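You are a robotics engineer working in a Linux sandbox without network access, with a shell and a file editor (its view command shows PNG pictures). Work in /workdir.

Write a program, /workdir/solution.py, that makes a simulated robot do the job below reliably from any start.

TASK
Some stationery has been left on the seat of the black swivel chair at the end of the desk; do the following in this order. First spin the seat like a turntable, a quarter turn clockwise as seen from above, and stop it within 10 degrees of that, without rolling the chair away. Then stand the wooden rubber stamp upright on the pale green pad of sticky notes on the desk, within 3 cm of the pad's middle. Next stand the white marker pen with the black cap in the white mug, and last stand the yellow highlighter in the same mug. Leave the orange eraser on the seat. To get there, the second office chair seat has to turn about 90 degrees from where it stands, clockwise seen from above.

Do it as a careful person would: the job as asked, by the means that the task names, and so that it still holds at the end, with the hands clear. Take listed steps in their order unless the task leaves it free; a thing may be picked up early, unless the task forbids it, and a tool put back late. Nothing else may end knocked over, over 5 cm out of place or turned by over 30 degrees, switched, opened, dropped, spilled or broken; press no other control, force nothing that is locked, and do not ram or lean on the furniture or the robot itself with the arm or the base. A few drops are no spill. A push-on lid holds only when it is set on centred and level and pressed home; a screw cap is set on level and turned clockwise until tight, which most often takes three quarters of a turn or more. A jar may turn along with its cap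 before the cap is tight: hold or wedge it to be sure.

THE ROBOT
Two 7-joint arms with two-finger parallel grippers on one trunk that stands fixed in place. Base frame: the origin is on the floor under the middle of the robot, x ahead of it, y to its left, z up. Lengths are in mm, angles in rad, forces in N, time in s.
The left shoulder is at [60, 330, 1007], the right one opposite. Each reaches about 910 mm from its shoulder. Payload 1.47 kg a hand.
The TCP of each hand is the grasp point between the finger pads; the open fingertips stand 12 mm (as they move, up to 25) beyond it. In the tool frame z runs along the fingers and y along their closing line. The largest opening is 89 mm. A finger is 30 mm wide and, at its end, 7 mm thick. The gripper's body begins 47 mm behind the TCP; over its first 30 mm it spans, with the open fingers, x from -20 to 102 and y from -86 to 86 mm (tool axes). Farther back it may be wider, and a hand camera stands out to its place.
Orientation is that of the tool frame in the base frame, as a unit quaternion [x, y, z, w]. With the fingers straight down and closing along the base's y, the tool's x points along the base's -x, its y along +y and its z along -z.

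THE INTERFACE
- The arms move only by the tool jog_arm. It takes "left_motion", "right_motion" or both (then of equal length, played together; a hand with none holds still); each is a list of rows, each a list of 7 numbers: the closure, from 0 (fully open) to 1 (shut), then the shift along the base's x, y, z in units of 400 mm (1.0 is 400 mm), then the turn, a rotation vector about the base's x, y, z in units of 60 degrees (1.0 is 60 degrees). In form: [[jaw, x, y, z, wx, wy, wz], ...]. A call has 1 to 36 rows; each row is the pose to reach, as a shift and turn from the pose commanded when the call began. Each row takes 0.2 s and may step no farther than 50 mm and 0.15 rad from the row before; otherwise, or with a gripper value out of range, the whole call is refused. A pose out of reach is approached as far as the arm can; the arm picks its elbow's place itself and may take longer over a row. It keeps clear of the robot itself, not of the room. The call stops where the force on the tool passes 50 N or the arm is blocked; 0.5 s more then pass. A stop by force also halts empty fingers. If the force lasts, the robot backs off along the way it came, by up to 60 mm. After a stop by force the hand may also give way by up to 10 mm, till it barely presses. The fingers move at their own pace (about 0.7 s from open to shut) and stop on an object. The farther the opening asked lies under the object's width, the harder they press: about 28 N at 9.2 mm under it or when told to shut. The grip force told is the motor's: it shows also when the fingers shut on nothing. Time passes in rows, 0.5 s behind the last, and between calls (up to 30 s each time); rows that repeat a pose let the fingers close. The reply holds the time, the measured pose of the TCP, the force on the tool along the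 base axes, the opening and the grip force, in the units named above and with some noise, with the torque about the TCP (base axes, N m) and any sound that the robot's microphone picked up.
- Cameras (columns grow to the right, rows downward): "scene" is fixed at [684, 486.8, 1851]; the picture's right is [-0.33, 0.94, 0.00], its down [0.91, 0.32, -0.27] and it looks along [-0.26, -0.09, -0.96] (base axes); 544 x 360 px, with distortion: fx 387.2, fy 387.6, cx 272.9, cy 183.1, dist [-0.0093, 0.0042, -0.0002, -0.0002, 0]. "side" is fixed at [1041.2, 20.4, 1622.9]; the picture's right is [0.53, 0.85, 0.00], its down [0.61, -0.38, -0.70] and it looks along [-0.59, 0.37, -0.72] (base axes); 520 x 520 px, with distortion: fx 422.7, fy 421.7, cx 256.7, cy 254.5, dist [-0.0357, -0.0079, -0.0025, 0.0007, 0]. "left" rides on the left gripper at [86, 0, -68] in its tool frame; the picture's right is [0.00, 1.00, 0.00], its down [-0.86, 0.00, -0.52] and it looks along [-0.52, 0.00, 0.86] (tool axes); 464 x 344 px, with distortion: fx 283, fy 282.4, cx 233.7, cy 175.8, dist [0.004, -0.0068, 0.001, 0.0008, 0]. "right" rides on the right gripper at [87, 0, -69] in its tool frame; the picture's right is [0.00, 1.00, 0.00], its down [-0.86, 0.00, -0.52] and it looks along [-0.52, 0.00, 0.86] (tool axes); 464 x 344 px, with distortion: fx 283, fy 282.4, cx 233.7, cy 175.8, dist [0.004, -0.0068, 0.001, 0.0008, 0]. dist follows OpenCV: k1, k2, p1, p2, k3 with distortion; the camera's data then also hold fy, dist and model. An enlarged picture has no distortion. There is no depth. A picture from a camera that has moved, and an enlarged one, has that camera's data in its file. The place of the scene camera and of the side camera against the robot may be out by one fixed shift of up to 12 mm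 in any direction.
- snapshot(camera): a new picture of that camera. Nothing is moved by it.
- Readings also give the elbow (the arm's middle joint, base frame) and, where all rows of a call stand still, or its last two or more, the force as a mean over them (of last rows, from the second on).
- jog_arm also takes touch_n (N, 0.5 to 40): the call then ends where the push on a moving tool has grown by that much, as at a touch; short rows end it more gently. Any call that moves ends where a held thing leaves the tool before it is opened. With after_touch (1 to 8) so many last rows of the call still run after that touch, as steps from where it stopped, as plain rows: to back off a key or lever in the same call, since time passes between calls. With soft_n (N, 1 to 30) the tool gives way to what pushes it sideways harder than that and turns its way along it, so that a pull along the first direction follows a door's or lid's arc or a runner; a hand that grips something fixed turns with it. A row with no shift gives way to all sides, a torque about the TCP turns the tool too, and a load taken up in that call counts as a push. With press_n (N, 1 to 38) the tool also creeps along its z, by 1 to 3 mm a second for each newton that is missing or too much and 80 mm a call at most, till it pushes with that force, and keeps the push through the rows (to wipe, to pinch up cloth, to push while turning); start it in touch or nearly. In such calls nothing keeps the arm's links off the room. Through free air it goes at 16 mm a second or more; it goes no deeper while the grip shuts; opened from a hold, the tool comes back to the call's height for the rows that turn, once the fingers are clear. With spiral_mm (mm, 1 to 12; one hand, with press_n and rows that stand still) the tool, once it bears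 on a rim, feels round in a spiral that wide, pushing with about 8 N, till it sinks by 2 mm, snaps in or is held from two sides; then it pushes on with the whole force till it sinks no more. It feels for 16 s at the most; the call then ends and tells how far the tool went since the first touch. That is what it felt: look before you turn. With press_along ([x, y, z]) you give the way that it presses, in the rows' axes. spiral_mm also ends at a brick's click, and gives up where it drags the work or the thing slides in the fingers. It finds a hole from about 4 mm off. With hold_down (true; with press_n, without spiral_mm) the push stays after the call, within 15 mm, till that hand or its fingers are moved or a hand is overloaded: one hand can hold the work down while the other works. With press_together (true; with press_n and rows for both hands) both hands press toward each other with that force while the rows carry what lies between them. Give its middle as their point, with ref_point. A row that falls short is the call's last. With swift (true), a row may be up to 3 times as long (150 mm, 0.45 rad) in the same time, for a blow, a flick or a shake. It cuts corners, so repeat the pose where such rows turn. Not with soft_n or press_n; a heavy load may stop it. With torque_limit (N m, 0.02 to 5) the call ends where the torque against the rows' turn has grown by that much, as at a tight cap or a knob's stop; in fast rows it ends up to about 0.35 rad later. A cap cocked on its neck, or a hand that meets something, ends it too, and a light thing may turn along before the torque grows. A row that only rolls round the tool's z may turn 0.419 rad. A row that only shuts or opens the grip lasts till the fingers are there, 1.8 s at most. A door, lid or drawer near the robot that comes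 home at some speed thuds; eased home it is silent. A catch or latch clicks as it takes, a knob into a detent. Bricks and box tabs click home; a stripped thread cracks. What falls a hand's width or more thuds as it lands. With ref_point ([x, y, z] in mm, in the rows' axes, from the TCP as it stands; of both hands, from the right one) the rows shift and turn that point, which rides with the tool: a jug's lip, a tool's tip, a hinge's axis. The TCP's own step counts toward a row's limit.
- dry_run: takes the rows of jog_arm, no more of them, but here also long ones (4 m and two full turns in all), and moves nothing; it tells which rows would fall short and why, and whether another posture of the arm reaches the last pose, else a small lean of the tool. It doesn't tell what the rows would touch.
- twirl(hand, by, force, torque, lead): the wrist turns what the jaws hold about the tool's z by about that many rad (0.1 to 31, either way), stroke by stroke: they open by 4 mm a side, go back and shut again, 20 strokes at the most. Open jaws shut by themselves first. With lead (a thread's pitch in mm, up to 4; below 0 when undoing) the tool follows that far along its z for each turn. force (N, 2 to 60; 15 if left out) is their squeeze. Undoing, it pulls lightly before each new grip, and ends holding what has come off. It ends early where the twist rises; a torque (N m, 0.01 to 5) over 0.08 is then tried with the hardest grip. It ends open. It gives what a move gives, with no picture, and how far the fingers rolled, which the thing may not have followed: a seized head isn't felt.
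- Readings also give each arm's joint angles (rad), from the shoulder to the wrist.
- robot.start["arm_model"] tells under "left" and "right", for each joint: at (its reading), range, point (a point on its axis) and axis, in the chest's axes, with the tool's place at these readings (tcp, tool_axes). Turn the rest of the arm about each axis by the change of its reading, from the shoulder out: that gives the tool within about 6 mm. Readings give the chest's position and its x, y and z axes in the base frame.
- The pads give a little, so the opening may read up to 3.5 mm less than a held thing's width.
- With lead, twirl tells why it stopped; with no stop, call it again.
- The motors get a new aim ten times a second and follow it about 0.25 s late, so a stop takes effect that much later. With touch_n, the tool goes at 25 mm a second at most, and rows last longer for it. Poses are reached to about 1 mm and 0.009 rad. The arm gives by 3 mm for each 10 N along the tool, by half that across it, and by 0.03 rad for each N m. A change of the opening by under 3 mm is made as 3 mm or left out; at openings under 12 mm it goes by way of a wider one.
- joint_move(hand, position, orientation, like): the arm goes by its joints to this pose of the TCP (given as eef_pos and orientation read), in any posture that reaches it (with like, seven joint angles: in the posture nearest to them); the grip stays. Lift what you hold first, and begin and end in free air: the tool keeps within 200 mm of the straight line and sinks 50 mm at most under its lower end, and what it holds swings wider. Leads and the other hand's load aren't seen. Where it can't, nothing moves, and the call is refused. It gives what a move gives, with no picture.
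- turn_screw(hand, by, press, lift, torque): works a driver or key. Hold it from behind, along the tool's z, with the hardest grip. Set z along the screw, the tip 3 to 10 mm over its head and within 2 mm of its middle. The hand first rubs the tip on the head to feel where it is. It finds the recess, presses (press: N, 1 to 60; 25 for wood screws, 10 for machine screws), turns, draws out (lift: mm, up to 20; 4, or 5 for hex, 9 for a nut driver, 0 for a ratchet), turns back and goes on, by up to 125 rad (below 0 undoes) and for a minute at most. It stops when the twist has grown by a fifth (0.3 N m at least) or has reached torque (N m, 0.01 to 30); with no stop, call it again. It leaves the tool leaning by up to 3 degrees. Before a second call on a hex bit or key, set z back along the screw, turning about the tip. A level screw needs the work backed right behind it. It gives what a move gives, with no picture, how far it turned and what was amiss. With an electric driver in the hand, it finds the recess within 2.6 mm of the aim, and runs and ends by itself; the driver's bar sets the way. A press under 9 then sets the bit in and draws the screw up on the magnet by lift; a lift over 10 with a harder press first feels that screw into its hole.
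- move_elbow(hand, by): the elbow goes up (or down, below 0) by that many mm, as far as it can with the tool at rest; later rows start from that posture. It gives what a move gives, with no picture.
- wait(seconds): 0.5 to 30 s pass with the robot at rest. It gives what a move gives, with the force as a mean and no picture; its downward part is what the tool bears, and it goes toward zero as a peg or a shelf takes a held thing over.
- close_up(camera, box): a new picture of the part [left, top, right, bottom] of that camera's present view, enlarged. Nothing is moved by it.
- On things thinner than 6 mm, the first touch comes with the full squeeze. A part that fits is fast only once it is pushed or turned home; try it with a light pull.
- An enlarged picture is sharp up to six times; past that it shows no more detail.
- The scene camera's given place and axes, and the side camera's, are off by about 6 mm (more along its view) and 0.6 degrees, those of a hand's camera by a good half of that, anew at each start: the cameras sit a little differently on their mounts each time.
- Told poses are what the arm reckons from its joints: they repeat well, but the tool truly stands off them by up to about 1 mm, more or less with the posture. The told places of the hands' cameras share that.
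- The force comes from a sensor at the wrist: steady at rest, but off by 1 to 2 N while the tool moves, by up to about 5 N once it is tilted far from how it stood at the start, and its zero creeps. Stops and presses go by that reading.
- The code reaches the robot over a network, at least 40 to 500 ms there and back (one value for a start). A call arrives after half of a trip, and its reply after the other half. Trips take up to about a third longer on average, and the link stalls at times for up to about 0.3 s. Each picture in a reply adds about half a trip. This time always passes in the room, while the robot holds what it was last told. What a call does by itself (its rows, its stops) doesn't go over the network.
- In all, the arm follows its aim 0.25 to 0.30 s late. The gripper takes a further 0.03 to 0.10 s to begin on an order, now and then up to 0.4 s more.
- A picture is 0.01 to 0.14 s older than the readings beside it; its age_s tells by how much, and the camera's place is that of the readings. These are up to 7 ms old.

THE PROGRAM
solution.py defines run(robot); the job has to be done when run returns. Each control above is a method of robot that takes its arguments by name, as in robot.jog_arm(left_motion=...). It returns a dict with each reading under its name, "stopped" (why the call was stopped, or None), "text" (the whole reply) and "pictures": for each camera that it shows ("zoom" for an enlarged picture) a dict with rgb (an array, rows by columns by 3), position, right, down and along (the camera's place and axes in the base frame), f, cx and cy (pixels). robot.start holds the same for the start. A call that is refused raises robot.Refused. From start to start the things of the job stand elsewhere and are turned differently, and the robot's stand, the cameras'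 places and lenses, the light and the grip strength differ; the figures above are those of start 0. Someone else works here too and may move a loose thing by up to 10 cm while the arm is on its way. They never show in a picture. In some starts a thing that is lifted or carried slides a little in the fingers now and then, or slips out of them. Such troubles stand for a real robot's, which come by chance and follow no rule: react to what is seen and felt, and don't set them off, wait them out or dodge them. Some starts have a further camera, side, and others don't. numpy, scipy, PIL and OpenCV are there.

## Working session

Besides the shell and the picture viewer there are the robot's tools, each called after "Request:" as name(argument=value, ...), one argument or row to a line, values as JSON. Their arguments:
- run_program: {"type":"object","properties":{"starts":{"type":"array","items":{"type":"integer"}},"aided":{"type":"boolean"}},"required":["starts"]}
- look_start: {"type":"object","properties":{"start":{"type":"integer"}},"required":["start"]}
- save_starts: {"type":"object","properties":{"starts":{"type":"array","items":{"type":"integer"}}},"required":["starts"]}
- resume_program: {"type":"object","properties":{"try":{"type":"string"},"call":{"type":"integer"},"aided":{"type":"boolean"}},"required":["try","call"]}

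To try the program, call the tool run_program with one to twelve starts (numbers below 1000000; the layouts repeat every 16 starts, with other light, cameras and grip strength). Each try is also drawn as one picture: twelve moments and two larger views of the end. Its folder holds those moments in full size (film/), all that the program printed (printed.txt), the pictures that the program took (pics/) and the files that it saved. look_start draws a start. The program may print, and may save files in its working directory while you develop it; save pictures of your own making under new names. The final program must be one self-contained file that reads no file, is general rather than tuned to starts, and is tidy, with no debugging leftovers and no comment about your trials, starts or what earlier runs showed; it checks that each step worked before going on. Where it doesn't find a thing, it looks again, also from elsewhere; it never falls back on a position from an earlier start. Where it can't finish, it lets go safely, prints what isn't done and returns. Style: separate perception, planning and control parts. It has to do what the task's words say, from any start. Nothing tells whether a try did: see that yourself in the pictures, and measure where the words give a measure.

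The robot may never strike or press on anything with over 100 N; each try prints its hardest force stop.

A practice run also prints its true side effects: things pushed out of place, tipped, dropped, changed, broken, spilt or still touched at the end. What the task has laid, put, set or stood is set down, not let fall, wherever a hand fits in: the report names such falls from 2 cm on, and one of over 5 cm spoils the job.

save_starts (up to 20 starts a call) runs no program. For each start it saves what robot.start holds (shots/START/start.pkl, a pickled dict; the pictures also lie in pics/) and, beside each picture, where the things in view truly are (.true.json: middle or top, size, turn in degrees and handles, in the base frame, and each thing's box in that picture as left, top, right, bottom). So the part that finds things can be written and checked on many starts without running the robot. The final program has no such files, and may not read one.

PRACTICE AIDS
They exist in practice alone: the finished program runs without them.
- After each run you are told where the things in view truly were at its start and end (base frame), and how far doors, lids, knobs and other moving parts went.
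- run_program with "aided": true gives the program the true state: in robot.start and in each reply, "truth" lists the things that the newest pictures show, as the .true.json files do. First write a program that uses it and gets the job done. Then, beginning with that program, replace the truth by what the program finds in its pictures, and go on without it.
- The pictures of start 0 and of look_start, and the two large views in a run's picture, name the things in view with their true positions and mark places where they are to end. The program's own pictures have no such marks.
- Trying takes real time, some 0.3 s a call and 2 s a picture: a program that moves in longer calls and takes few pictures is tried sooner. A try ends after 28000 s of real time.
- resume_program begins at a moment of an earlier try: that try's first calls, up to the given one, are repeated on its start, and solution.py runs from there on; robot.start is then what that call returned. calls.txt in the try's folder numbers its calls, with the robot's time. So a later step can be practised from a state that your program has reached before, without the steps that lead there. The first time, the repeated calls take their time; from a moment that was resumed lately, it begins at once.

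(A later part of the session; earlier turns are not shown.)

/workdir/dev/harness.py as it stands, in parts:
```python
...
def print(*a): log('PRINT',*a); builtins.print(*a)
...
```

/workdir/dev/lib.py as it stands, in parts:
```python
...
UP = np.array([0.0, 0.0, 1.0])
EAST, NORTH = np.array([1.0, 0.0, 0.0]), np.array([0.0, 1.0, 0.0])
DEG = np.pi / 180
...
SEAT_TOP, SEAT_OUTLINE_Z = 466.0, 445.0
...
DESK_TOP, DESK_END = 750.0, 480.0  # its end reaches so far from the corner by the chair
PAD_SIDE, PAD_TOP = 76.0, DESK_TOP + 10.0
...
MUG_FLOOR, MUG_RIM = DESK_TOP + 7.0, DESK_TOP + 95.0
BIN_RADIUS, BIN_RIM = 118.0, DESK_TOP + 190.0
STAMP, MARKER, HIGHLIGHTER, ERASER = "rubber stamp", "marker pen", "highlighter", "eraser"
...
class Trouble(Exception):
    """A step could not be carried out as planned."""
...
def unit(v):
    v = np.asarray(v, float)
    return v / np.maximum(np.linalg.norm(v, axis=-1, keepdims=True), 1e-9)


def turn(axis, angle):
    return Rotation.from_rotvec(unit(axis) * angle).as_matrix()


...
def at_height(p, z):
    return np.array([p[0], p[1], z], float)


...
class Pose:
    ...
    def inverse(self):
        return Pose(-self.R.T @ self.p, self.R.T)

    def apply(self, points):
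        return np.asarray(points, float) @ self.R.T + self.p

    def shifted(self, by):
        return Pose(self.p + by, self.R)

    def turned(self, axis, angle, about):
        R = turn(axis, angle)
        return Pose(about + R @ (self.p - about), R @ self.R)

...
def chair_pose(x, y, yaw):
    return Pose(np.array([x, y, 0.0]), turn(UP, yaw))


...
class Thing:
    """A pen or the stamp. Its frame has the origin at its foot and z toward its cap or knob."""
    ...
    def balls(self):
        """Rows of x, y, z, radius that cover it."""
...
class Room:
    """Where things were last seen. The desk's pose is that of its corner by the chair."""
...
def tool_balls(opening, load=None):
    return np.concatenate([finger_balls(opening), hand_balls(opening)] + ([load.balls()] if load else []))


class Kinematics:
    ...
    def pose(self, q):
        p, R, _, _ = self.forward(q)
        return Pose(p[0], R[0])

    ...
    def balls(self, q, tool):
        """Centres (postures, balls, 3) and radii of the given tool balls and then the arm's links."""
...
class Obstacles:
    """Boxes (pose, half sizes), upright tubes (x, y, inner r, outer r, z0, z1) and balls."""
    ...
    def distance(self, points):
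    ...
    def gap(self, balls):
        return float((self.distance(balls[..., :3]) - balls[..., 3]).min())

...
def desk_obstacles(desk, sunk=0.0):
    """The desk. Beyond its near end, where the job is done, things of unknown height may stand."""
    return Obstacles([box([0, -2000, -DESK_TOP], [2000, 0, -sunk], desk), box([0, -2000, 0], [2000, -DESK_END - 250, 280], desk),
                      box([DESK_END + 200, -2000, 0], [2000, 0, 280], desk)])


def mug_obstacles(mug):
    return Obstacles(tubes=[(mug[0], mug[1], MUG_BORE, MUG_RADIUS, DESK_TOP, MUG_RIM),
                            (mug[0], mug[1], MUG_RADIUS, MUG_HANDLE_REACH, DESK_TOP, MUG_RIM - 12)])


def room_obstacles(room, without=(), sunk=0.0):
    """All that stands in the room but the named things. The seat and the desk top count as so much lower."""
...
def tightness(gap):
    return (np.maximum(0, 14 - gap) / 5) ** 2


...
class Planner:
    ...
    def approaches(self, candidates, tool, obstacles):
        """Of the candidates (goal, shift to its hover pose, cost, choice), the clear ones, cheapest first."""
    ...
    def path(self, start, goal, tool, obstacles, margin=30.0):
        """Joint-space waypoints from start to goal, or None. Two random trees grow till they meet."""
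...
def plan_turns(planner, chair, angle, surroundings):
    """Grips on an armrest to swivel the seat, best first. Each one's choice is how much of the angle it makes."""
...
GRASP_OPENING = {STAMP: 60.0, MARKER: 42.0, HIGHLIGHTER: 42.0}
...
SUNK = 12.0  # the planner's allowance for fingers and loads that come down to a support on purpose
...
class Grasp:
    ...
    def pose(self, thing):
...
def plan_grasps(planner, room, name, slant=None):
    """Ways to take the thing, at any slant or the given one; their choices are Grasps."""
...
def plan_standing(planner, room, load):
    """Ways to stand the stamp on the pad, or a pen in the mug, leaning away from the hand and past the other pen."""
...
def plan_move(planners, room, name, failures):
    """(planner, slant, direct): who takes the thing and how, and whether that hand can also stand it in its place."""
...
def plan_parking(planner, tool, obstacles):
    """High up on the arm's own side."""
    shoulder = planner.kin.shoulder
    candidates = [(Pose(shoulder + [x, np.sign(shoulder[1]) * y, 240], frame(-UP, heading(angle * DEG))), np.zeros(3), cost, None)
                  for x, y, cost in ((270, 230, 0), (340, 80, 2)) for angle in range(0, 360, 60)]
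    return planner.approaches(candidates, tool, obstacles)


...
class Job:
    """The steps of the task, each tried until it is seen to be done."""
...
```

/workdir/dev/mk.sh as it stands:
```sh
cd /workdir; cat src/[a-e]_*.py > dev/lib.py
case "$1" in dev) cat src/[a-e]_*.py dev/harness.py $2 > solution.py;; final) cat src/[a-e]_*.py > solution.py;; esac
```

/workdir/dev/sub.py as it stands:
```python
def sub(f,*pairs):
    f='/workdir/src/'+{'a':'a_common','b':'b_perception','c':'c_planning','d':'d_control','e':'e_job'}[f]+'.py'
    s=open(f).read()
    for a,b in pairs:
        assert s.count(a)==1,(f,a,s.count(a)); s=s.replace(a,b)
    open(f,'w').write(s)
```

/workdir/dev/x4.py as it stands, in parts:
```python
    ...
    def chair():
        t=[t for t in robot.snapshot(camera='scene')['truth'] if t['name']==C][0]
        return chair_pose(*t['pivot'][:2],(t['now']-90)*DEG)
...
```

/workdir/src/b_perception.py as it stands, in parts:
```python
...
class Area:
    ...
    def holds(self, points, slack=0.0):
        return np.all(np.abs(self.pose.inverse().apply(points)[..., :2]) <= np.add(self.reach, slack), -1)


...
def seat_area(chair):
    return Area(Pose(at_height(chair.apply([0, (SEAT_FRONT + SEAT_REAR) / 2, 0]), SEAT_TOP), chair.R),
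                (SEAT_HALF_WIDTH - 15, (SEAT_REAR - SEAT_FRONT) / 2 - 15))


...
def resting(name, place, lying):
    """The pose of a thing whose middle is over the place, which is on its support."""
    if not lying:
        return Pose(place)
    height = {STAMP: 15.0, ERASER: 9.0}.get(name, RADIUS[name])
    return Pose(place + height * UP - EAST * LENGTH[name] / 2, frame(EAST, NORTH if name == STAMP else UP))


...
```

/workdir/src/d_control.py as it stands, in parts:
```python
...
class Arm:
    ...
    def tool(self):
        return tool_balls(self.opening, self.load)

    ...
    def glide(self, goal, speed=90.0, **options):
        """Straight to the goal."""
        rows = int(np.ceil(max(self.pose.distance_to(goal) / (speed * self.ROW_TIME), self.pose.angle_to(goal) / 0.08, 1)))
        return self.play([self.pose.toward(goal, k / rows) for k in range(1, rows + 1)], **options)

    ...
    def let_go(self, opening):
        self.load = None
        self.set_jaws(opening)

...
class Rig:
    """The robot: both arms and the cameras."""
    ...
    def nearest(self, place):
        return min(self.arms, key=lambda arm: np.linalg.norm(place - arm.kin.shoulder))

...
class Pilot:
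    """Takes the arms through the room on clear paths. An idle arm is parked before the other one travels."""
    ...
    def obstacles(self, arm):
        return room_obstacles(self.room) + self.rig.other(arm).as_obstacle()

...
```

```bash
cd /workdir; cat > dev/stress.py <<'E'
import sys,time,pickle; sys.path.insert(0,'dev')
from recs import *
st=pickle.load(open('shots/0/start.pkl','rb'))
class R0: start=st
rig=Rig(R0)
def layout(seed):
    rng=np.random.default_rng(seed)
    piv=[(500,450),(500,450),(500,400),(600,250),(550,350),(600,400),(500,300),(450,450)][seed%8]
    ch0=chair_pose(*piv,0); ch=chair_pose(*piv,-np.pi/2); corner=at_height(ch.p+[-266,-383,0],DESK_TOP)
    room=Room(chair=ch,desk=Pose(corner),bin=at_height(ch.p+[275,-654,0],BIN_RIM))
    while True:
        room.pad=at_height(corner+[rng.uniform(80,320),rng.uniform(-320,-40),0],PAD_TOP); room.mug=at_height(corner+[rng.uniform(150,430),rng.uniform(-285,-45),0],MUG_FLOOR)
        if np.linalg.norm((room.pad-room.mug)[:2])>130 and np.linalg.norm((room.mug-room.bin)[:2])>170: break
    room.things[ERASER]=Thing(ERASER,resting(ERASER,at_height(ch.apply([0,60,0]),SEAT_TOP),True).turned(UP,np.pi,ch.apply([0,60,0])))
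    for name in (STAMP,MARKER,HIGHLIGHTER):
        while True:
            c=at_height(ch.apply([rng.uniform(-198,198),rng.uniform(-188,160),0]),SEAT_TOP)
            t=Thing(name,resting(name,c,name!=STAMP).turned(UP,np.pi if name==STAMP else rng.uniform(0,6.28),c))
            if Obstacles(balls=[o.balls() for o in room.things.values()]).gap(t.balls())>18 and seat_area(ch).holds(t.balls()[:,:3],12).all(): break
        room.things[name]=t
    return piv,room,ch0
for seed in range(int(sys.argv[1]),int(sys.argv[2])):
    t0=time.time(); piv,room,ch0=layout(seed); pilot=Pilot(rig,room); out=[]
    arms={p:a for a,p in pilot.planners.items()}
    for a in rig.arms:
        w=plan_parking(pilot.planners[a],a.tool(),room_obstacles(room))[0]; a.q=w.q; a.pose=w.hover
    a=rig.nearest(ch0.p); ways=plan_turns(pilot.planners[a],ch0,-np.pi/2,desk_obstacles(room.desk)+mug_obstacles(room.mug))
    out.append('turn %s'%('%d/%.0f'%(ways[0].choice/DEG,ways[0].cost) if ways else 'NONE'))
    for name in (STAMP,MARKER,HIGHLIGHTER):
        m=plan_move(arms,room,name,[]); th=room.things[name]
        if m is None: out.append('%s NONE %s'%(name[:4],room.chair.inverse().apply(th.middle)[:2].round())); room.things.pop(name); continue
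        pl,sl,direct=m; arm=arms[pl]; ways=plan_grasps(pl,room,name,sl); w=ways[0]
        p=None
        for w in ways[:6]:
            p=pl.path(arm.q,w.q,tool_balls(GRASP_OPENING[name]),pilot.obstacles(arm))
            if p: break
        load=w.choice.load(th); room.things.pop(name); s='%s %s%d %.0f'%(name[:4],arm.side[0],sl,w.cost)+('' if p else ' NOPATH')
        if direct:
            ws=plan_standing(pl,room,load); p=None
            for w2 in ws[:6]:
                p=pl.path(w.q,w2.q,tool_balls(18,load),pilot.obstacles(arm))
                if p: break
            s+=' >%.0f'%ws[0].cost+('' if p else ' NOPATH2') if ws else ' NOSTAND'
        else: s+=' relay'
        out.append(s)
        if name==STAMP: room.things[name]=Thing(name,Pose(room.pad),PAD_TOP)
        if name==MARKER: room.things[name]=Thing(name,Pose(room.mug,turn(UP,-.7)@turn(NORTH,.25)),MUG_FLOOR)
    print(seed,piv,' | '.join(out),'%.0fs'%(time.time()-t0),flush=True)
E
(OMP_NUM_THREADS=1 python3 dev/stress.py 0 40 > /tmp/s1.txt 2>&1 &) ; OMP_NUM_THREADS=1 timeout 560 python3 dev/stress.py 40 80 > /tmp/s2.txt 2>&1; sleep 10; cat /tmp/s1.txt /tmp/s2.txt | sort -k2,3 -s | cut -c1-140
```

```text
7 (450, 450) turn -90/0 | rubb l35 0 >0 | mark l80 0 >2 | high l60 8 >8 8s
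15 (450, 450) turn -90/0 | rubb l20 0 >0 | mark l80 1 >2 | high l70 6 >8 9s
23 (450, 450) turn -90/0 | rubb l20 0 >0 | mark l80 3 >2 | high l80 0 >8 8s
31 (450, 450) turn -90/0 | rubb l20 0 >0 | mark l80 0 >2 | high l80 1 >8 9s
39 (450, 450) turn -90/0 | rubb l20 0 >0 | mark l80 0 >2 | high l70 8 >8 8s
47 (450, 450) turn -90/0 | rubb l35 0 >0 | mark l80 0 >2 | high l80 0 >8 9s
55 (450, 450) turn -90/0 | rubb l-20 1 >0 | mark l80 1 >2 | high l80 1 >8 8s
63 (450, 450) turn -90/0 | rubb l-35 2 >0 | mark l80 0 >2 | high l80 1 >8 9s
71 (450, 450) turn -90/0 | rubb l20 0 >0 | mark l80 1 >2 | high l100 8 relay 5s
79 (450, 450) turn -90/0 | rubb l20 0 >0 | mark l80 0 >2 | high NONE [ -1. 150.] 5s
6 (500, 300) turn -90/3 | rubb l50 3 >0 | mark l80 1 >2 | high l80 0 >8 9s
14 (500, 300) turn -90/3 | rubb l35 0 >0 | mark l80 0 >1 | high l80 0 >8 9s
22 (500, 300) turn -90/3 | rubb l-35 2 >2 | mark l80 1 >2 | high l80 0 >8 9s
30 (500, 300) turn -90/3 | rubb l20 0 >0 | mark l80 0 >1 | high l80 0 >8 9s
38 (500, 300) turn -90/3 | rubb l20 0 >0 | mark l80 0 >1 | high l80 0 >8 8s
46 (500, 300) turn -90/3 | rubb r20 0 >0 | mark l80 1 >2 | high l80 0 >8 9s
54 (500, 300) turn -90/3 | rubb l-35 1 >0 | mark l80 3 >1 | high l90 0 >8 8s
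62 (500, 300) turn -90/3 | rubb l-20 1 >0 | mark l80 1 >1 | high l90 0 >8 7s
70 (500, 300) turn -90/3 | rubb r0 0 >0 | mark l80 1 >1 | high l80 1 >8 9s
78 (500, 300) turn -90/3 | rubb r20 1 >0 | mark l80 1 >2 | high l80 0 >8 7s
2 (500, 400) turn -90/3 | rubb l20 0 >0 | mark l80 1 >2 | high l80 0 >8 8s
10 (500, 400) turn -90/3 | rubb l-35 1 >0 | mark l80 0 >2 | high l80 1 >8 9s
18 (500, 400) turn -90/3 | rubb l35 0 >0 | mark l80 0 >1 | high l80 0 >8 7s
26 (500, 400) turn -90/3 | rubb l20 0 >0 | mark l80 1 >2 | high l80 1 >8 7s
34 (500, 400) turn -90/3 | rubb l35 0 >0 | mark l80 0 >2 | high l80 0 >8 9s
42 (500, 400) turn -90/3 | rubb l-35 1 >0 | mark l80 3 >1 | high l80 0 >8 9s
50 (500, 400) turn -90/3 | rubb l35 0 >0 | mark l80 0 >2 | high l80 0 >8 6s
58 (500, 400) turn -90/3 | rubb r20 0 >0 | mark l80 1 >2 | high l80 0 >8 7s
66 (500, 400) turn -90/3 | rubb l20 0 >0 | mark l80 3 >2 | high l80 0 >8 8s
74 (500, 400) turn -90/3 | rubb l35 0 >0 | mark l80 1 >1 | high l80 1 >8 7s
0 (500, 450) turn -90/1 | rubb l20 0 >0 | mark l80 0 >2 | high l80 0 >8 9s
1 (500, 450) turn -90/1 | rubb l20 0 >0 | mark l80 0 >1 | high l80 0 >8 7s
8 (500, 450) turn -90/1 | rubb l20 0 >0 | mark l80 1 >1 | high l80 0 >8 7s
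9 (500, 450) turn -90/1 | rubb l-20 1 >0 | mark l80 1 >2 | high l80 1 >8 8s
16 (500, 450) turn -90/1 | rubb l20 0 >0 | mark l80 0 >2 | high l80 6 >8 6s
17 (500, 450) turn -90/1 | rubb l20 0 >0 | mark l80 1 >2 | high l100 8 relay 4s
24 (500, 450) turn -90/1 | rubb l20 0 >0 | mark l80 3 >2 | high l80 1 >8 8s
25 (500, 450) turn -90/1 | rubb l20 0 >0 | mark l80 1 >2 | high l80 0 >8 8s
32 (500, 450) turn -90/1 | rubb l-35 1 >0 | mark l80 0 >2 | high l80 0 >8 7s
33 (500, 450) turn -90/1 | rubb l20 0 >0 | mark l80 0 >2 | high l80 0 >8 8s
40 (500, 450) turn -90/1 | rubb l20 0 >0 | mark l80 0 >2 | high l80 0 >8 8s
41 (500, 450) turn -90/1 | rubb l20 0 >0 | mark l80 1 >2 | high l-45 11 >8 6s
48 (500, 450) turn -90/1 | rubb l35 0 >0 | mark l80 0 >1 | high l90 1 >9 7s
49 (500, 450) turn -90/1 | rubb l20 0 >0 | mark l80 0 >2 | high l80 0 >8 8s
56 (500, 450) turn -90/1 | rubb l20 0 >0 | mark l70 2 >1 | high l80 1 >8 7s
57 (500, 450) turn -90/1 | rubb l20 0 >0 | mark l80 0 >2 | high l80 1 >8 7s
64 (500, 450) turn -90/1 | rubb l20 0 >0 | mark l80 0 >2 | high l80 0 >8 7s
65 (500, 450) turn -90/1 | rubb l20 0 >0 | mark l80 2 >2 | high l80 1 >8 8s
72 (500, 450) turn -90/1 | rubb l20 0 >0 | mark l70 5 >1 | high l80 0 >8 8s
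73 (500, 450) turn -90/1 | rubb l20 0 >0 | mark l80 1 >2 | high l90 2 >9 8s
4 (550, 350) turn -90/4 | rubb l-20 1 >0 | mark l80 0 >2 | high l80 0 >8 8s
12 (550, 350) turn -90/4 | rubb l20 0 >0 | mark l80 0 >1 | high l80 1 >8 7s
20 (550, 350) turn -90/4 | rubb l35 0 >0 | mark l80 0 >2 | high l80 1 >8 8s
28 (550, 350) turn -90/4 | rubb l20 0 >0 | mark l80 1 >2 | high l80 0 >8 7s
36 (550, 350) turn -90/4 | rubb l-20 1 >0 | mark l80 1 >1 | high l90 2 >8 7s
44 (550, 350) turn -90/4 | rubb l20 0 >0 | mark l80 0 >2 | high l80 0 >8 9s
52 (550, 350) turn -90/4 | rubb l-35 1 >0 | mark l80 0 >1 | high l80 0 >8 8s
60 (550, 350) turn -90/4 | rubb l35 0 >0 | mark l80 1 >2 | high l80 0 >8 8s
68 (550, 350) turn -90/4 | rubb l35 0 >0 | mark l80 0 >1 | high l80 0 >8 7s
76 (550, 350) turn -90/4 | rubb l20 0 >0 | mark l80 0 >2 | high l80 1 >8 8s
3 (600, 250) turn -90/1 | rubb l35 0 >0 | mark r80 1 >2 | high l80 1 >8 8s
11 (600, 250) turn -90/1 | rubb l-20 1 >0 | mark l90 0 relay | high r70 2 >8 8s
19 (600, 250) turn -90/1 | rubb l20 0 >0 | mark l80 0 >3 | high l80 1 >8 6s
27 (600, 250) turn -90/1 | rubb l50 1 >0 | mark l80 0 >1 | high l80 0 >8 9s
35 (600, 250) turn -90/1 | rubb l35 0 >0 | mark l70 2 >1 | high l100 4 relay 6s
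43 (600, 250) turn -90/1 | rubb r20 0 >0 | mark l80 1 >2 | high l80 0 >8 9s
51 (600, 250) turn -90/1 | rubb l20 0 relay | mark l80 8 >1 | high l80 0 >8 10s
59 (600, 250) turn -90/1 | rubb l50 2 >0 | mark l80 0 >2 | high l100 4 relay 8s
67 (600, 250) turn -90/1 | rubb r35 1 >0 | mark l80 0 >2 | high l80 0 >8 9s
75 (600, 250) turn -90/1 | rubb l50 1 >0 | mark l80 1 >1 | high l80 0 >8 9s
5 (600, 400) turn -90/1 | rubb l50 4 >0 | mark l80 0 >1 | high l80 0 >8 8s
13 (600, 400) turn -90/1 | rubb l-35 2 >0 | mark l80 0 >1 | high l90 0 >8 7s
21 (600, 400) turn -90/1 | rubb l-35 1 >0 | mark l80 1 >1 | high l80 0 >8 9s
29 (600, 400) turn -90/1 | rubb l20 0 >0 | mark l80 0 >1 | high l80 0 >8 7s
37 (600, 400) turn -90/1 | rubb l20 0 >0 | mark l80 0 >1 | high l90 5 >8 8s
45 (600, 400) turn -90/1 | rubb l20 0 >0 | mark l90 7 >3 | high l80 0 >8 8s
53 (600, 400) turn -90/1 | rubb l20 0 >0 | mark l80 1 >2 | high l80 0 >8 8s
61 (600, 400) turn -90/1 | rubb l50 3 >0 | mark l80 0 >1 | high l80 1 >8 8s
69 (600, 400) turn -90/1 | rubb l20 0 >0 | mark l-70 12 >1 | high l90 1 >8 6s
77 (600, 400) turn -90/1 | rubb l20 0 >0 | mark NONE [147. 152.] | high l80 1 >1 4s
```

```bash
cd /workdir; python3 - <<'E'
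import sys; sys.path.insert(0,'dev')
from sub import sub
sub('c',
('''        crowding = tightness((other_pen.distance(swept) - tool[:, 3]).min())
        candidates.append((goal, back, (swing / 45) ** 2 + crowding, len(candidates)))
    return planner.approaches(candidates, tool, room_obstacles(room, in_mug, SUNK))
''','''        crowding = tightness((other_pen.distance(swept) - tool[:, 3]).min())
        candidates.append((goal, back, (swing / 45) ** 2 + crowding, len(candidates)))
    least = min(cost for _, _, cost, _ in candidates)
    candidates = [(goal, back, cost - least, number) for goal, back, cost, number in candidates]
    return planner.approaches(candidates, tool, room_obstacles(room, in_mug, SUNK))
'''))
E
cat > dev/x_drop.py <<'E'

_take=Job.take
def take(self,arm,name,slant):
    _take(self,arm,name,slant)
    if name==STAMP and not H.get('dropped'):
        H['dropped']=1; rng=np.random.default_rng(int(abs(arm.pose.p[0]*10)))
        inward=unit(at_height(self.room.chair.p-arm.pose.p,0))
        arm.glide(arm.pose.turned(np.cross(UP,turn(UP,rng.uniform(-.7,.7))@inward),rng.uniform(28,40)*DEG,arm.pose.p).shifted(-30*UP+30*inward))
        arm.let_go(60); arm.glide(arm.pose.shifted(60*UP)); raise Trouble('DEV drop')
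Job.take=take
Job.ORDER=(STAMP,)
E
sh dev/mk.sh dev dev/x_drop.py
```

```text
(no output)
```

Request:
run_program(
  starts=[0,1,2,4,7,9,13,15],
  aided=true,
)

```text
start 0: the program ran to its end; ended at 162 s after 92 calls; force stops 0; side effects: none; picture: runs/022_start0/film.png
truly, at the start (base frame, mm): second office chair seat middle [500.0, 550.0, 591.0], turned to 90.0 degrees (shut 0.0, open 90.0); rubber stamp middle [663.0, 439.0, 505.0], turned -90.0 degrees; sticky notes middle [463.0, 28.0, 755.0], turned 25.0 degrees; marker pen middle [356.0, 414.0, 475.0], turned -136.0 degrees; mug middle [626.0, 23.0, 797.0], turned -27.0 degrees; highlighter middle [375.0, 262.0, 474.0], turned -118.0 degrees
truly, at the end (base frame, mm): second office chair seat middle [600.0, 452.0, 591.0], turned to 1.3 degrees (shut 0.0, open 90.0); rubber stamp middle [461.0, 31.0, 799.0], turned -82.0 degrees; sticky notes middle [463.0, 28.0, 755.0], turned 25.0 degrees; marker pen middle [461.0, 593.0, 475.0], turned 135.0 degrees; mug middle [626.0, 23.0, 797.0], turned -27.0 degrees; highlighter middle [309.0, 571.0, 474.0], turned 154.0 degrees
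truly, parts that move: second office chair seat turns from 0 (shut) to 90 (open) degrees: 90 at the start, 1.3 to 90 on the way, 1.3 at the end
Trying again: DEV drop
Done: the seat is turned, the stamp stands on the pad and both pens stand in the mug.

start 1: the program ran to its end; ended at 260 s after 118 calls; force stops 0; side effects: none; picture: runs/022_start1/film.png
truly, at the start (base frame, mm): second office chair seat middle [500.0, 550.0, 591.0], turned to 90.0 degrees (shut 0.0, open 90.0); rubber stamp middle [386.0, 480.0, 505.0], turned -90.0 degrees; sticky notes middle [347.0, -170.0, 755.0], turned 64.0 degrees; marker pen middle [445.0, 613.0, 475.0], turned 25.0 degrees; mug middle [576.0, -173.0, 797.0], turned -143.0 degrees; highlighter middle [677.0, 369.0, 474.0], turned -46.0 degrees
truly, at the end (base frame, mm): second office chair seat middle [600.0, 448.0, 591.0], turned to -1.1 degrees (shut 0.0, open 90.0); rubber stamp middle [341.0, -164.0, 799.0], turned -42.0 degrees; sticky notes middle [347.0, -170.0, 755.0], turned 64.0 degrees; marker pen middle [664.0, 502.0, 475.0], turned -66.0 degrees; mug middle [576.0, -173.0, 797.0], turned -143.0 degrees; highlighter middle [416.0, 274.0, 474.0], turned -137.0 degrees
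truly, parts that move: second office chair seat turns from 0 (shut) to 90 (open) degrees: 90 at the start, -1.1 to 90.1 on the way, -1.1 at the end
Trying again: DEV drop
Trying again: the left arm has no room for it
Trying again: the rubber stamp has been moved
solution.py:1724: RuntimeWarning: invalid value encountered in arccos
  w=Thing(r.name,a[2]@r.pose); g=Thing(r.name,a[2]@a[1].pose); t=T[r.name]; el=lambda th:(np.arccos(th.axis[2]) if r.name==STAMP else np.arcsin(abs(th.axis[2])))/DEG
Trying again: the left arm has no room for it
Stopped, as the left arm has no room for it. Not done: rubber stamp.

start 2: the program ran to its end; ended at 181 s after 82 calls; force stops 0; side effects: stamp tipped; stamp was dropped, not set down; picture: runs/022_start2/film.png
truly, at the start (base frame, mm): second office chair seat middle [600.0, 350.0, 591.0], turned to 90.0 degrees (shut 0.0, open 90.0); rubber stamp middle [579.0, 221.0, 505.0], turned -90.0 degrees; sticky notes middle [475.0, -328.0, 755.0], turned 158.0 degrees; marker pen middle [484.0, 215.0, 475.0], turned -114.0 degrees; mug middle [727.0, -208.0, 797.0], turned -79.0 degrees; highlighter middle [742.0, 115.0, 474.0], turned 19.0 degrees
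truly, at the end (base frame, mm): second office chair seat middle [700.0, 250.0, 591.0], turned to -0.0 degrees (shut 0.0, open 90.0); rubber stamp middle [598.0, 350.0, 491.0], turned -179.0 degrees; sticky notes middle [475.0, -328.0, 755.0], turned 158.0 degrees; marker pen middle [568.0, 373.0, 474.0], turned 156.0 degrees; mug middle [727.0, -208.0, 797.0], turned -79.0 degrees; highlighter middle [465.0, 108.0, 474.0], turned -71.0 degrees
truly, parts that move: second office chair seat turns from 0 (shut) to 90 (open) degrees: 90 at the start, -0.1 to 90 on the way, -0 at the end
Trying again: DEV drop
Trying again: the left arm has no room for it
Trying again: the left arm has no room for it
Trying again: the left arm has no room for it
Trying again: the left arm has no room for it
Stopped, as no hand can get at the rubber stamp. Not done: rubber stamp.

start 4: the program ran to its end; ended at 147 s after 72 calls; force stops 0; side effects: stamp tipped; stamp was dropped, not set down; picture: runs/022_start4/film.png
truly, at the start (base frame, mm): second office chair seat middle [500.0, 500.0, 591.0], turned to 90.0 degrees (shut 0.0, open 90.0); rubber stamp middle [441.0, 278.0, 505.0], turned -90.0 degrees; sticky notes middle [364.0, -304.0, 755.0], turned 5.0 degrees; marker pen middle [618.0, 438.0, 475.0], turned -17.0 degrees; mug middle [602.0, -219.0, 797.0], turned 79.0 degrees; highlighter middle [524.0, 254.0, 474.0], turned 64.0 degrees
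truly, at the end (base frame, mm): second office chair seat middle [600.0, 400.0, 591.0], turned to -0.0 degrees (shut 0.0, open 90.0); rubber stamp middle [420.0, 414.0, 481.0], turned -178.0 degrees; sticky notes middle [364.0, -304.0, 755.0], turned 5.0 degrees; marker pen middle [538.0, 282.0, 475.0], turned -107.0 degrees; mug middle [602.0, -219.0, 797.0], turned 79.0 degrees; highlighter middle [356.0, 374.0, 474.0], turned -26.0 degrees
truly, parts that move: second office chair seat turns from 0 (shut) to 90 (open) degrees: 90 at the start, -0 to 90 on the way, -0 at the end
Trying again: DEV drop
Stopped, as the left arm has no room for it. Not done: rubber stamp.

start 7: the program ran to its end; ended at 152 s after 93 calls; force stops 0; side effects: none; picture: runs/022_start7/film.png
truly, at the start (base frame, mm): second office chair seat middle [500.0, 550.0, 591.0], turned to 90.0 degrees (shut 0.0, open 90.0); rubber stamp middle [554.0, 315.0, 505.0], turned -90.0 degrees; sticky notes middle [360.0, -171.0, 755.0], turned 179.0 degrees; marker pen middle [385.0, 342.0, 475.0], turned 97.0 degrees; mug middle [482.0, 25.0, 797.0], turned 19.0 degrees; highlighter middle [620.0, 498.0, 474.0], turned 48.0 degrees
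truly, at the end (base frame, mm): second office chair seat middle [601.0, 447.0, 591.0], turned to -1.5 degrees (shut 0.0, open 90.0); rubber stamp middle [351.0, -186.0, 799.0], turned -143.0 degrees; sticky notes middle [360.0, -171.0, 755.0], turned 179.0 degrees; marker pen middle [395.0, 568.0, 475.0], turned 6.0 degrees; mug middle [482.0, 25.0, 797.0], turned 19.0 degrees; highlighter middle [545.0, 329.0, 474.0], turned -43.0 degrees
truly, parts that move: second office chair seat turns from 0 (shut) to 90 (open) degrees: 90 at the start, -1.5 to 90.2 on the way, -1.5 at the end
Trying again: DEV drop
Done: the seat is turned, the stamp stands on the pad and both pens stand in the mug.

start 9: the program ran to its end; ended at 164 s after 95 calls; force stops 0; side effects: none; picture: runs/022_start9/film.png
truly, at the start (base frame, mm): second office chair seat middle [500.0, 550.0, 591.0], turned to 90.0 degrees (shut 0.0, open 90.0); rubber stamp middle [695.0, 552.0, 505.0], turned -90.0 degrees; sticky notes middle [551.0, -36.0, 755.0], turned -16.0 degrees; marker pen middle [363.0, 365.0, 475.0], turned -79.0 degrees; mug middle [427.0, -204.0, 797.0], turned -138.0 degrees; highlighter middle [431.0, 503.0, 474.0], turned -53.0 degrees
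truly, at the end (base frame, mm): second office chair seat middle [600.0, 449.0, 591.0], turned to -0.6 degrees (shut 0.0, open 90.0); rubber stamp middle [547.0, -36.0, 799.0], turned 167.0 degrees; sticky notes middle [551.0, -36.0, 755.0], turned -16.0 degrees; marker pen middle [416.0, 588.0, 475.0], turned -170.0 degrees; mug middle [427.0, -204.0, 797.0], turned -138.0 degrees; highlighter middle [554.0, 518.0, 474.0], turned -144.0 degrees
truly, parts that move: second office chair seat turns from 0 (shut) to 90 (open) degrees: 90 at the start, -0.6 to 90.3 on the way, -0.6 at the end
Trying again: DEV drop
Done: the seat is turned, the stamp stands on the pad and both pens stand in the mug.

start 13: the program ran to its end; ended at 193 s after 106 calls; force stops 0; side effects: none; picture: runs/022_start13/film.png
truly, at the start (base frame, mm): second office chair seat middle [600.0, 350.0, 591.0], turned to 90.0 degrees (shut 0.0, open 90.0); rubber stamp middle [761.0, 248.0, 505.0], turned -90.0 degrees; sticky notes middle [462.0, -327.0, 755.0], turned -65.0 degrees; marker pen middle [547.0, 124.0, 475.0], turned -79.0 degrees; mug middle [634.0, -417.0, 797.0], turned 158.0 degrees; highlighter middle [702.0, 337.0, 474.0], turned 102.0 degrees
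truly, at the end (base frame, mm): second office chair seat middle [700.0, 248.0, 591.0], turned to -0.9 degrees (shut 0.0, open 90.0); rubber stamp middle [462.0, -325.0, 799.0], turned -80.0 degrees; sticky notes middle [462.0, -327.0, 755.0], turned -65.0 degrees; marker pen middle [475.0, 305.0, 475.0], turned -170.0 degrees; mug middle [634.0, -417.0, 797.0], turned 158.0 degrees; highlighter middle [685.0, 146.0, 474.0], turned 11.0 degrees
truly, parts that move: second office chair seat turns from 0 (shut) to 90 (open) degrees: 90 at the start, -0.9 to 90 on the way, -0.9 at the end
Trying again: the right arm fell short
Done: the seat is turned, the stamp stands on the pad and both pens stand in the mug.

start 15: the program ran to its end; ended at 213 s after 118 calls; force stops 0; side effects: none; picture: runs/022_start15/film.png
truly, at the start (base frame, mm): second office chair seat middle [500.0, 550.0, 591.0], turned to 90.0 degrees (shut 0.0, open 90.0); rubber stamp middle [620.0, 450.0, 505.0], turned -90.0 degrees; sticky notes middle [329.0, 1.0, 755.0], turned 101.0 degrees; marker pen middle [392.0, 503.0, 475.0], turned -45.0 degrees; mug middle [583.0, -166.0, 797.0], turned -68.0 degrees; highlighter middle [563.0, 307.0, 474.0], turned 116.0 degrees
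truly, at the end (base frame, mm): second office chair seat middle [600.0, 450.0, 591.0], turned to 0.3 degrees (shut 0.0, open 90.0); rubber stamp middle [329.0, 1.0, 799.0], turned -23.0 degrees; sticky notes middle [329.0, 1.0, 755.0], turned 101.0 degrees; marker pen middle [553.0, 558.0, 475.0], turned -135.0 degrees; mug middle [583.0, -166.0, 797.0], turned -68.0 degrees; highlighter middle [363.0, 383.0, 474.0], turned 27.0 degrees
truly, parts that move: second office chair seat turns from 0 (shut) to 90 (open) degrees: 90 at the start, 0.3 to 90.1 on the way, 0.3 at the end
Trying again: DEV drop
Trying again: the left arm has no room for it
Trying again: the rubber stamp has been moved
Done: the seat is turned, the stamp stands on the pad and both pens stand in the mug.
```

```bash
cd /workdir; for s in 1 2 4; do echo == $s; sed -n '/DEV drop/,$p' runs/022_start$s/log.txt | grep -v "eraser\|marker pen\|highlighter\|chair\|   at " | cut -c1-150; done
```

```text
== 1
 45  107s PRINT Trying again: DEV drop
 50  115s    resting rubber stamp 0.55 [ -9.3 -12.1  24. ] tilt 90 true 89
 50  115s take left rubber stamp 20
 55  129s    resting rubber stamp 0.76 [-1.5 -0.3  0. ] tilt 0 true 89
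 55  129s PRINT Trying again: the left arm has no room for it
 59  137s    resting rubber stamp 0.68 [-4.7 -4.2  0. ] tilt 0 true 89
 59  137s take left rubber stamp 90
 64  148s    resting rubber stamp 0.78 [-0.5 -0.1  0. ] tilt 0 true 89
 64  148s   way Grasp(by_foot=False, slant=90, closing=-0.3141592653589793, roll=0.20943951023931956) cost 6.4
 67  153s    resting rubber stamp 0.23 [ 36.5 -30.5   0. ] tilt 0 true 89
 68  156s PRINT Trying again: the rubber stamp has been moved
 73  164s    resting rubber stamp 0.74 [-6.  -4.7  0. ] tilt 0 true 89
 73  164s take left rubber stamp 90
 77  174s    resting rubber stamp 0.78 [-0.6 -0.2  0. ] tilt 0 true 89
 77  174s   way Grasp(by_foot=False, slant=90, closing=-0.3141592653589793, roll=0.20943951023931956) cost 10.7
 80  180s    resting rubber stamp 0.62 [-0.6 -2.   0. ] tilt 0 true 89
 81  185s   feel False [-0.3 -0.9 -0.2] [-0.3 -0.2 -0.3]
 82  187s   grip 30.4 [-0.4 -0.1 -0.4]
 83  190s stand left
 96  212s    place rubber stamp 1.01 [2.9 2.4]
 98  212s    held  0.27 est [ 7.6 -1.4 -1. ] guess [ 6.5 -1.6 -2. ] tilt est 6 guess nan true 17
100  218s    place rubber stamp 0.89 [1.6 3. ]
102  218s    held  0.25 est [ 5.6 -4.6 -6.4] guess [ 7.3 -1.1 -0.9] tilt est 5 guess 0 true 18
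103  222s PRINT Trying again: the left arm has no room for it
103  222s lay_down left
107  230s    bare_patches  0.00 41
107  230s PRINT Stopped, as the left arm has no room for it. Not done: rubber stamp.
107  230s clear_hands
107  230s lay_down left
109  233s    bare_patches  0.00 42
111  244s   feel True [  0.   -0.7 354.1] [-1.3 -0.7  0. ]
111  244s release left
118  259s cpu 38
== 2
 44  101s PRINT Trying again: DEV drop
 48  106s    resting rubber stamp 0.70 [  6.9  -1.3 -10. ] tilt 0 true 72
 48  106s take left rubber stamp -70
 52  115s    resting rubber stamp 0.64 [  1.5   1.4 -10. ] tilt 0 true 72
 52  115s PRINT Trying again: the left arm has no room for it
 56  122s    resting rubber stamp 0.69 [  6.2  -1.4 -10. ] tilt 0 true 72
 56  122s take left rubber stamp -70
 60  131s    resting rubber stamp 0.64 [  1.3   1.2 -10. ] tilt 0 true 72
 60  131s PRINT Trying again: the left arm has no room for it
 64  139s    resting rubber stamp 0.69 [  6.5  -1.1 -10. ] tilt 0 true 72
 64  139s take left rubber stamp -70
 68  148s    resting rubber stamp 0.65 [  1.5   1.4 -10. ] tilt 0 true 72
 68  148s PRINT Trying again: the left arm has no room for it
 72  155s    resting rubber stamp 0.70 [  6.2  -1.1 -10. ] tilt 0 true 72
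 72  155s take left rubber stamp -70
 76  165s    resting rubber stamp 0.63 [  1.7   1.5 -10. ] tilt 0 true 72
 76  165s PRINT Trying again: the left arm has no room for it
 80  172s    resting rubber stamp 0.68 [  7.   -1.3 -10. ] tilt 0 true 72
 80  172s PRINT Stopped, as no hand can get at the rubber stamp. Not done: rubber stamp.
 80  172s clear_hands
 82  180s cpu 41
== 4
 46   96s PRINT Trying again: DEV drop
 50  101s    resting rubber stamp 0.53 [ 3.4 -1.9  0. ] tilt 0 true 89
 50  101s take left rubber stamp 100
 54  109s    resting rubber stamp 0.61 [ 3.2 -0.2  0. ] tilt 0 true 89
 54  109s   way Grasp(by_foot=False, slant=100, closing=0.0, roll=-0.20943951023931956) cost 7.8
 57  113s    resting rubber stamp 0.60 [ 2.8 -0.1  0. ] tilt 0 true 89
 58  117s   feel False [-0.3 -0.8  0.4] [0.1 0.4 0.2]
 59  119s   grip 31.1 [-0.1  0.4  3.5]
 60  121s lay_down left
 62  124s    bare_patches  0.00 444
 62  124s PRINT Stopped, as the left arm has no room for it. Not done: rubber stamp.
 62  124s clear_hands
 62  124s lay_down left
 64  126s    bare_patches  0.00 445
 66  136s   feel True [-0.2  0.5 33. ] [0.2 0.6 0.8]
 66  136s release left
 72  147s cpu 24
```

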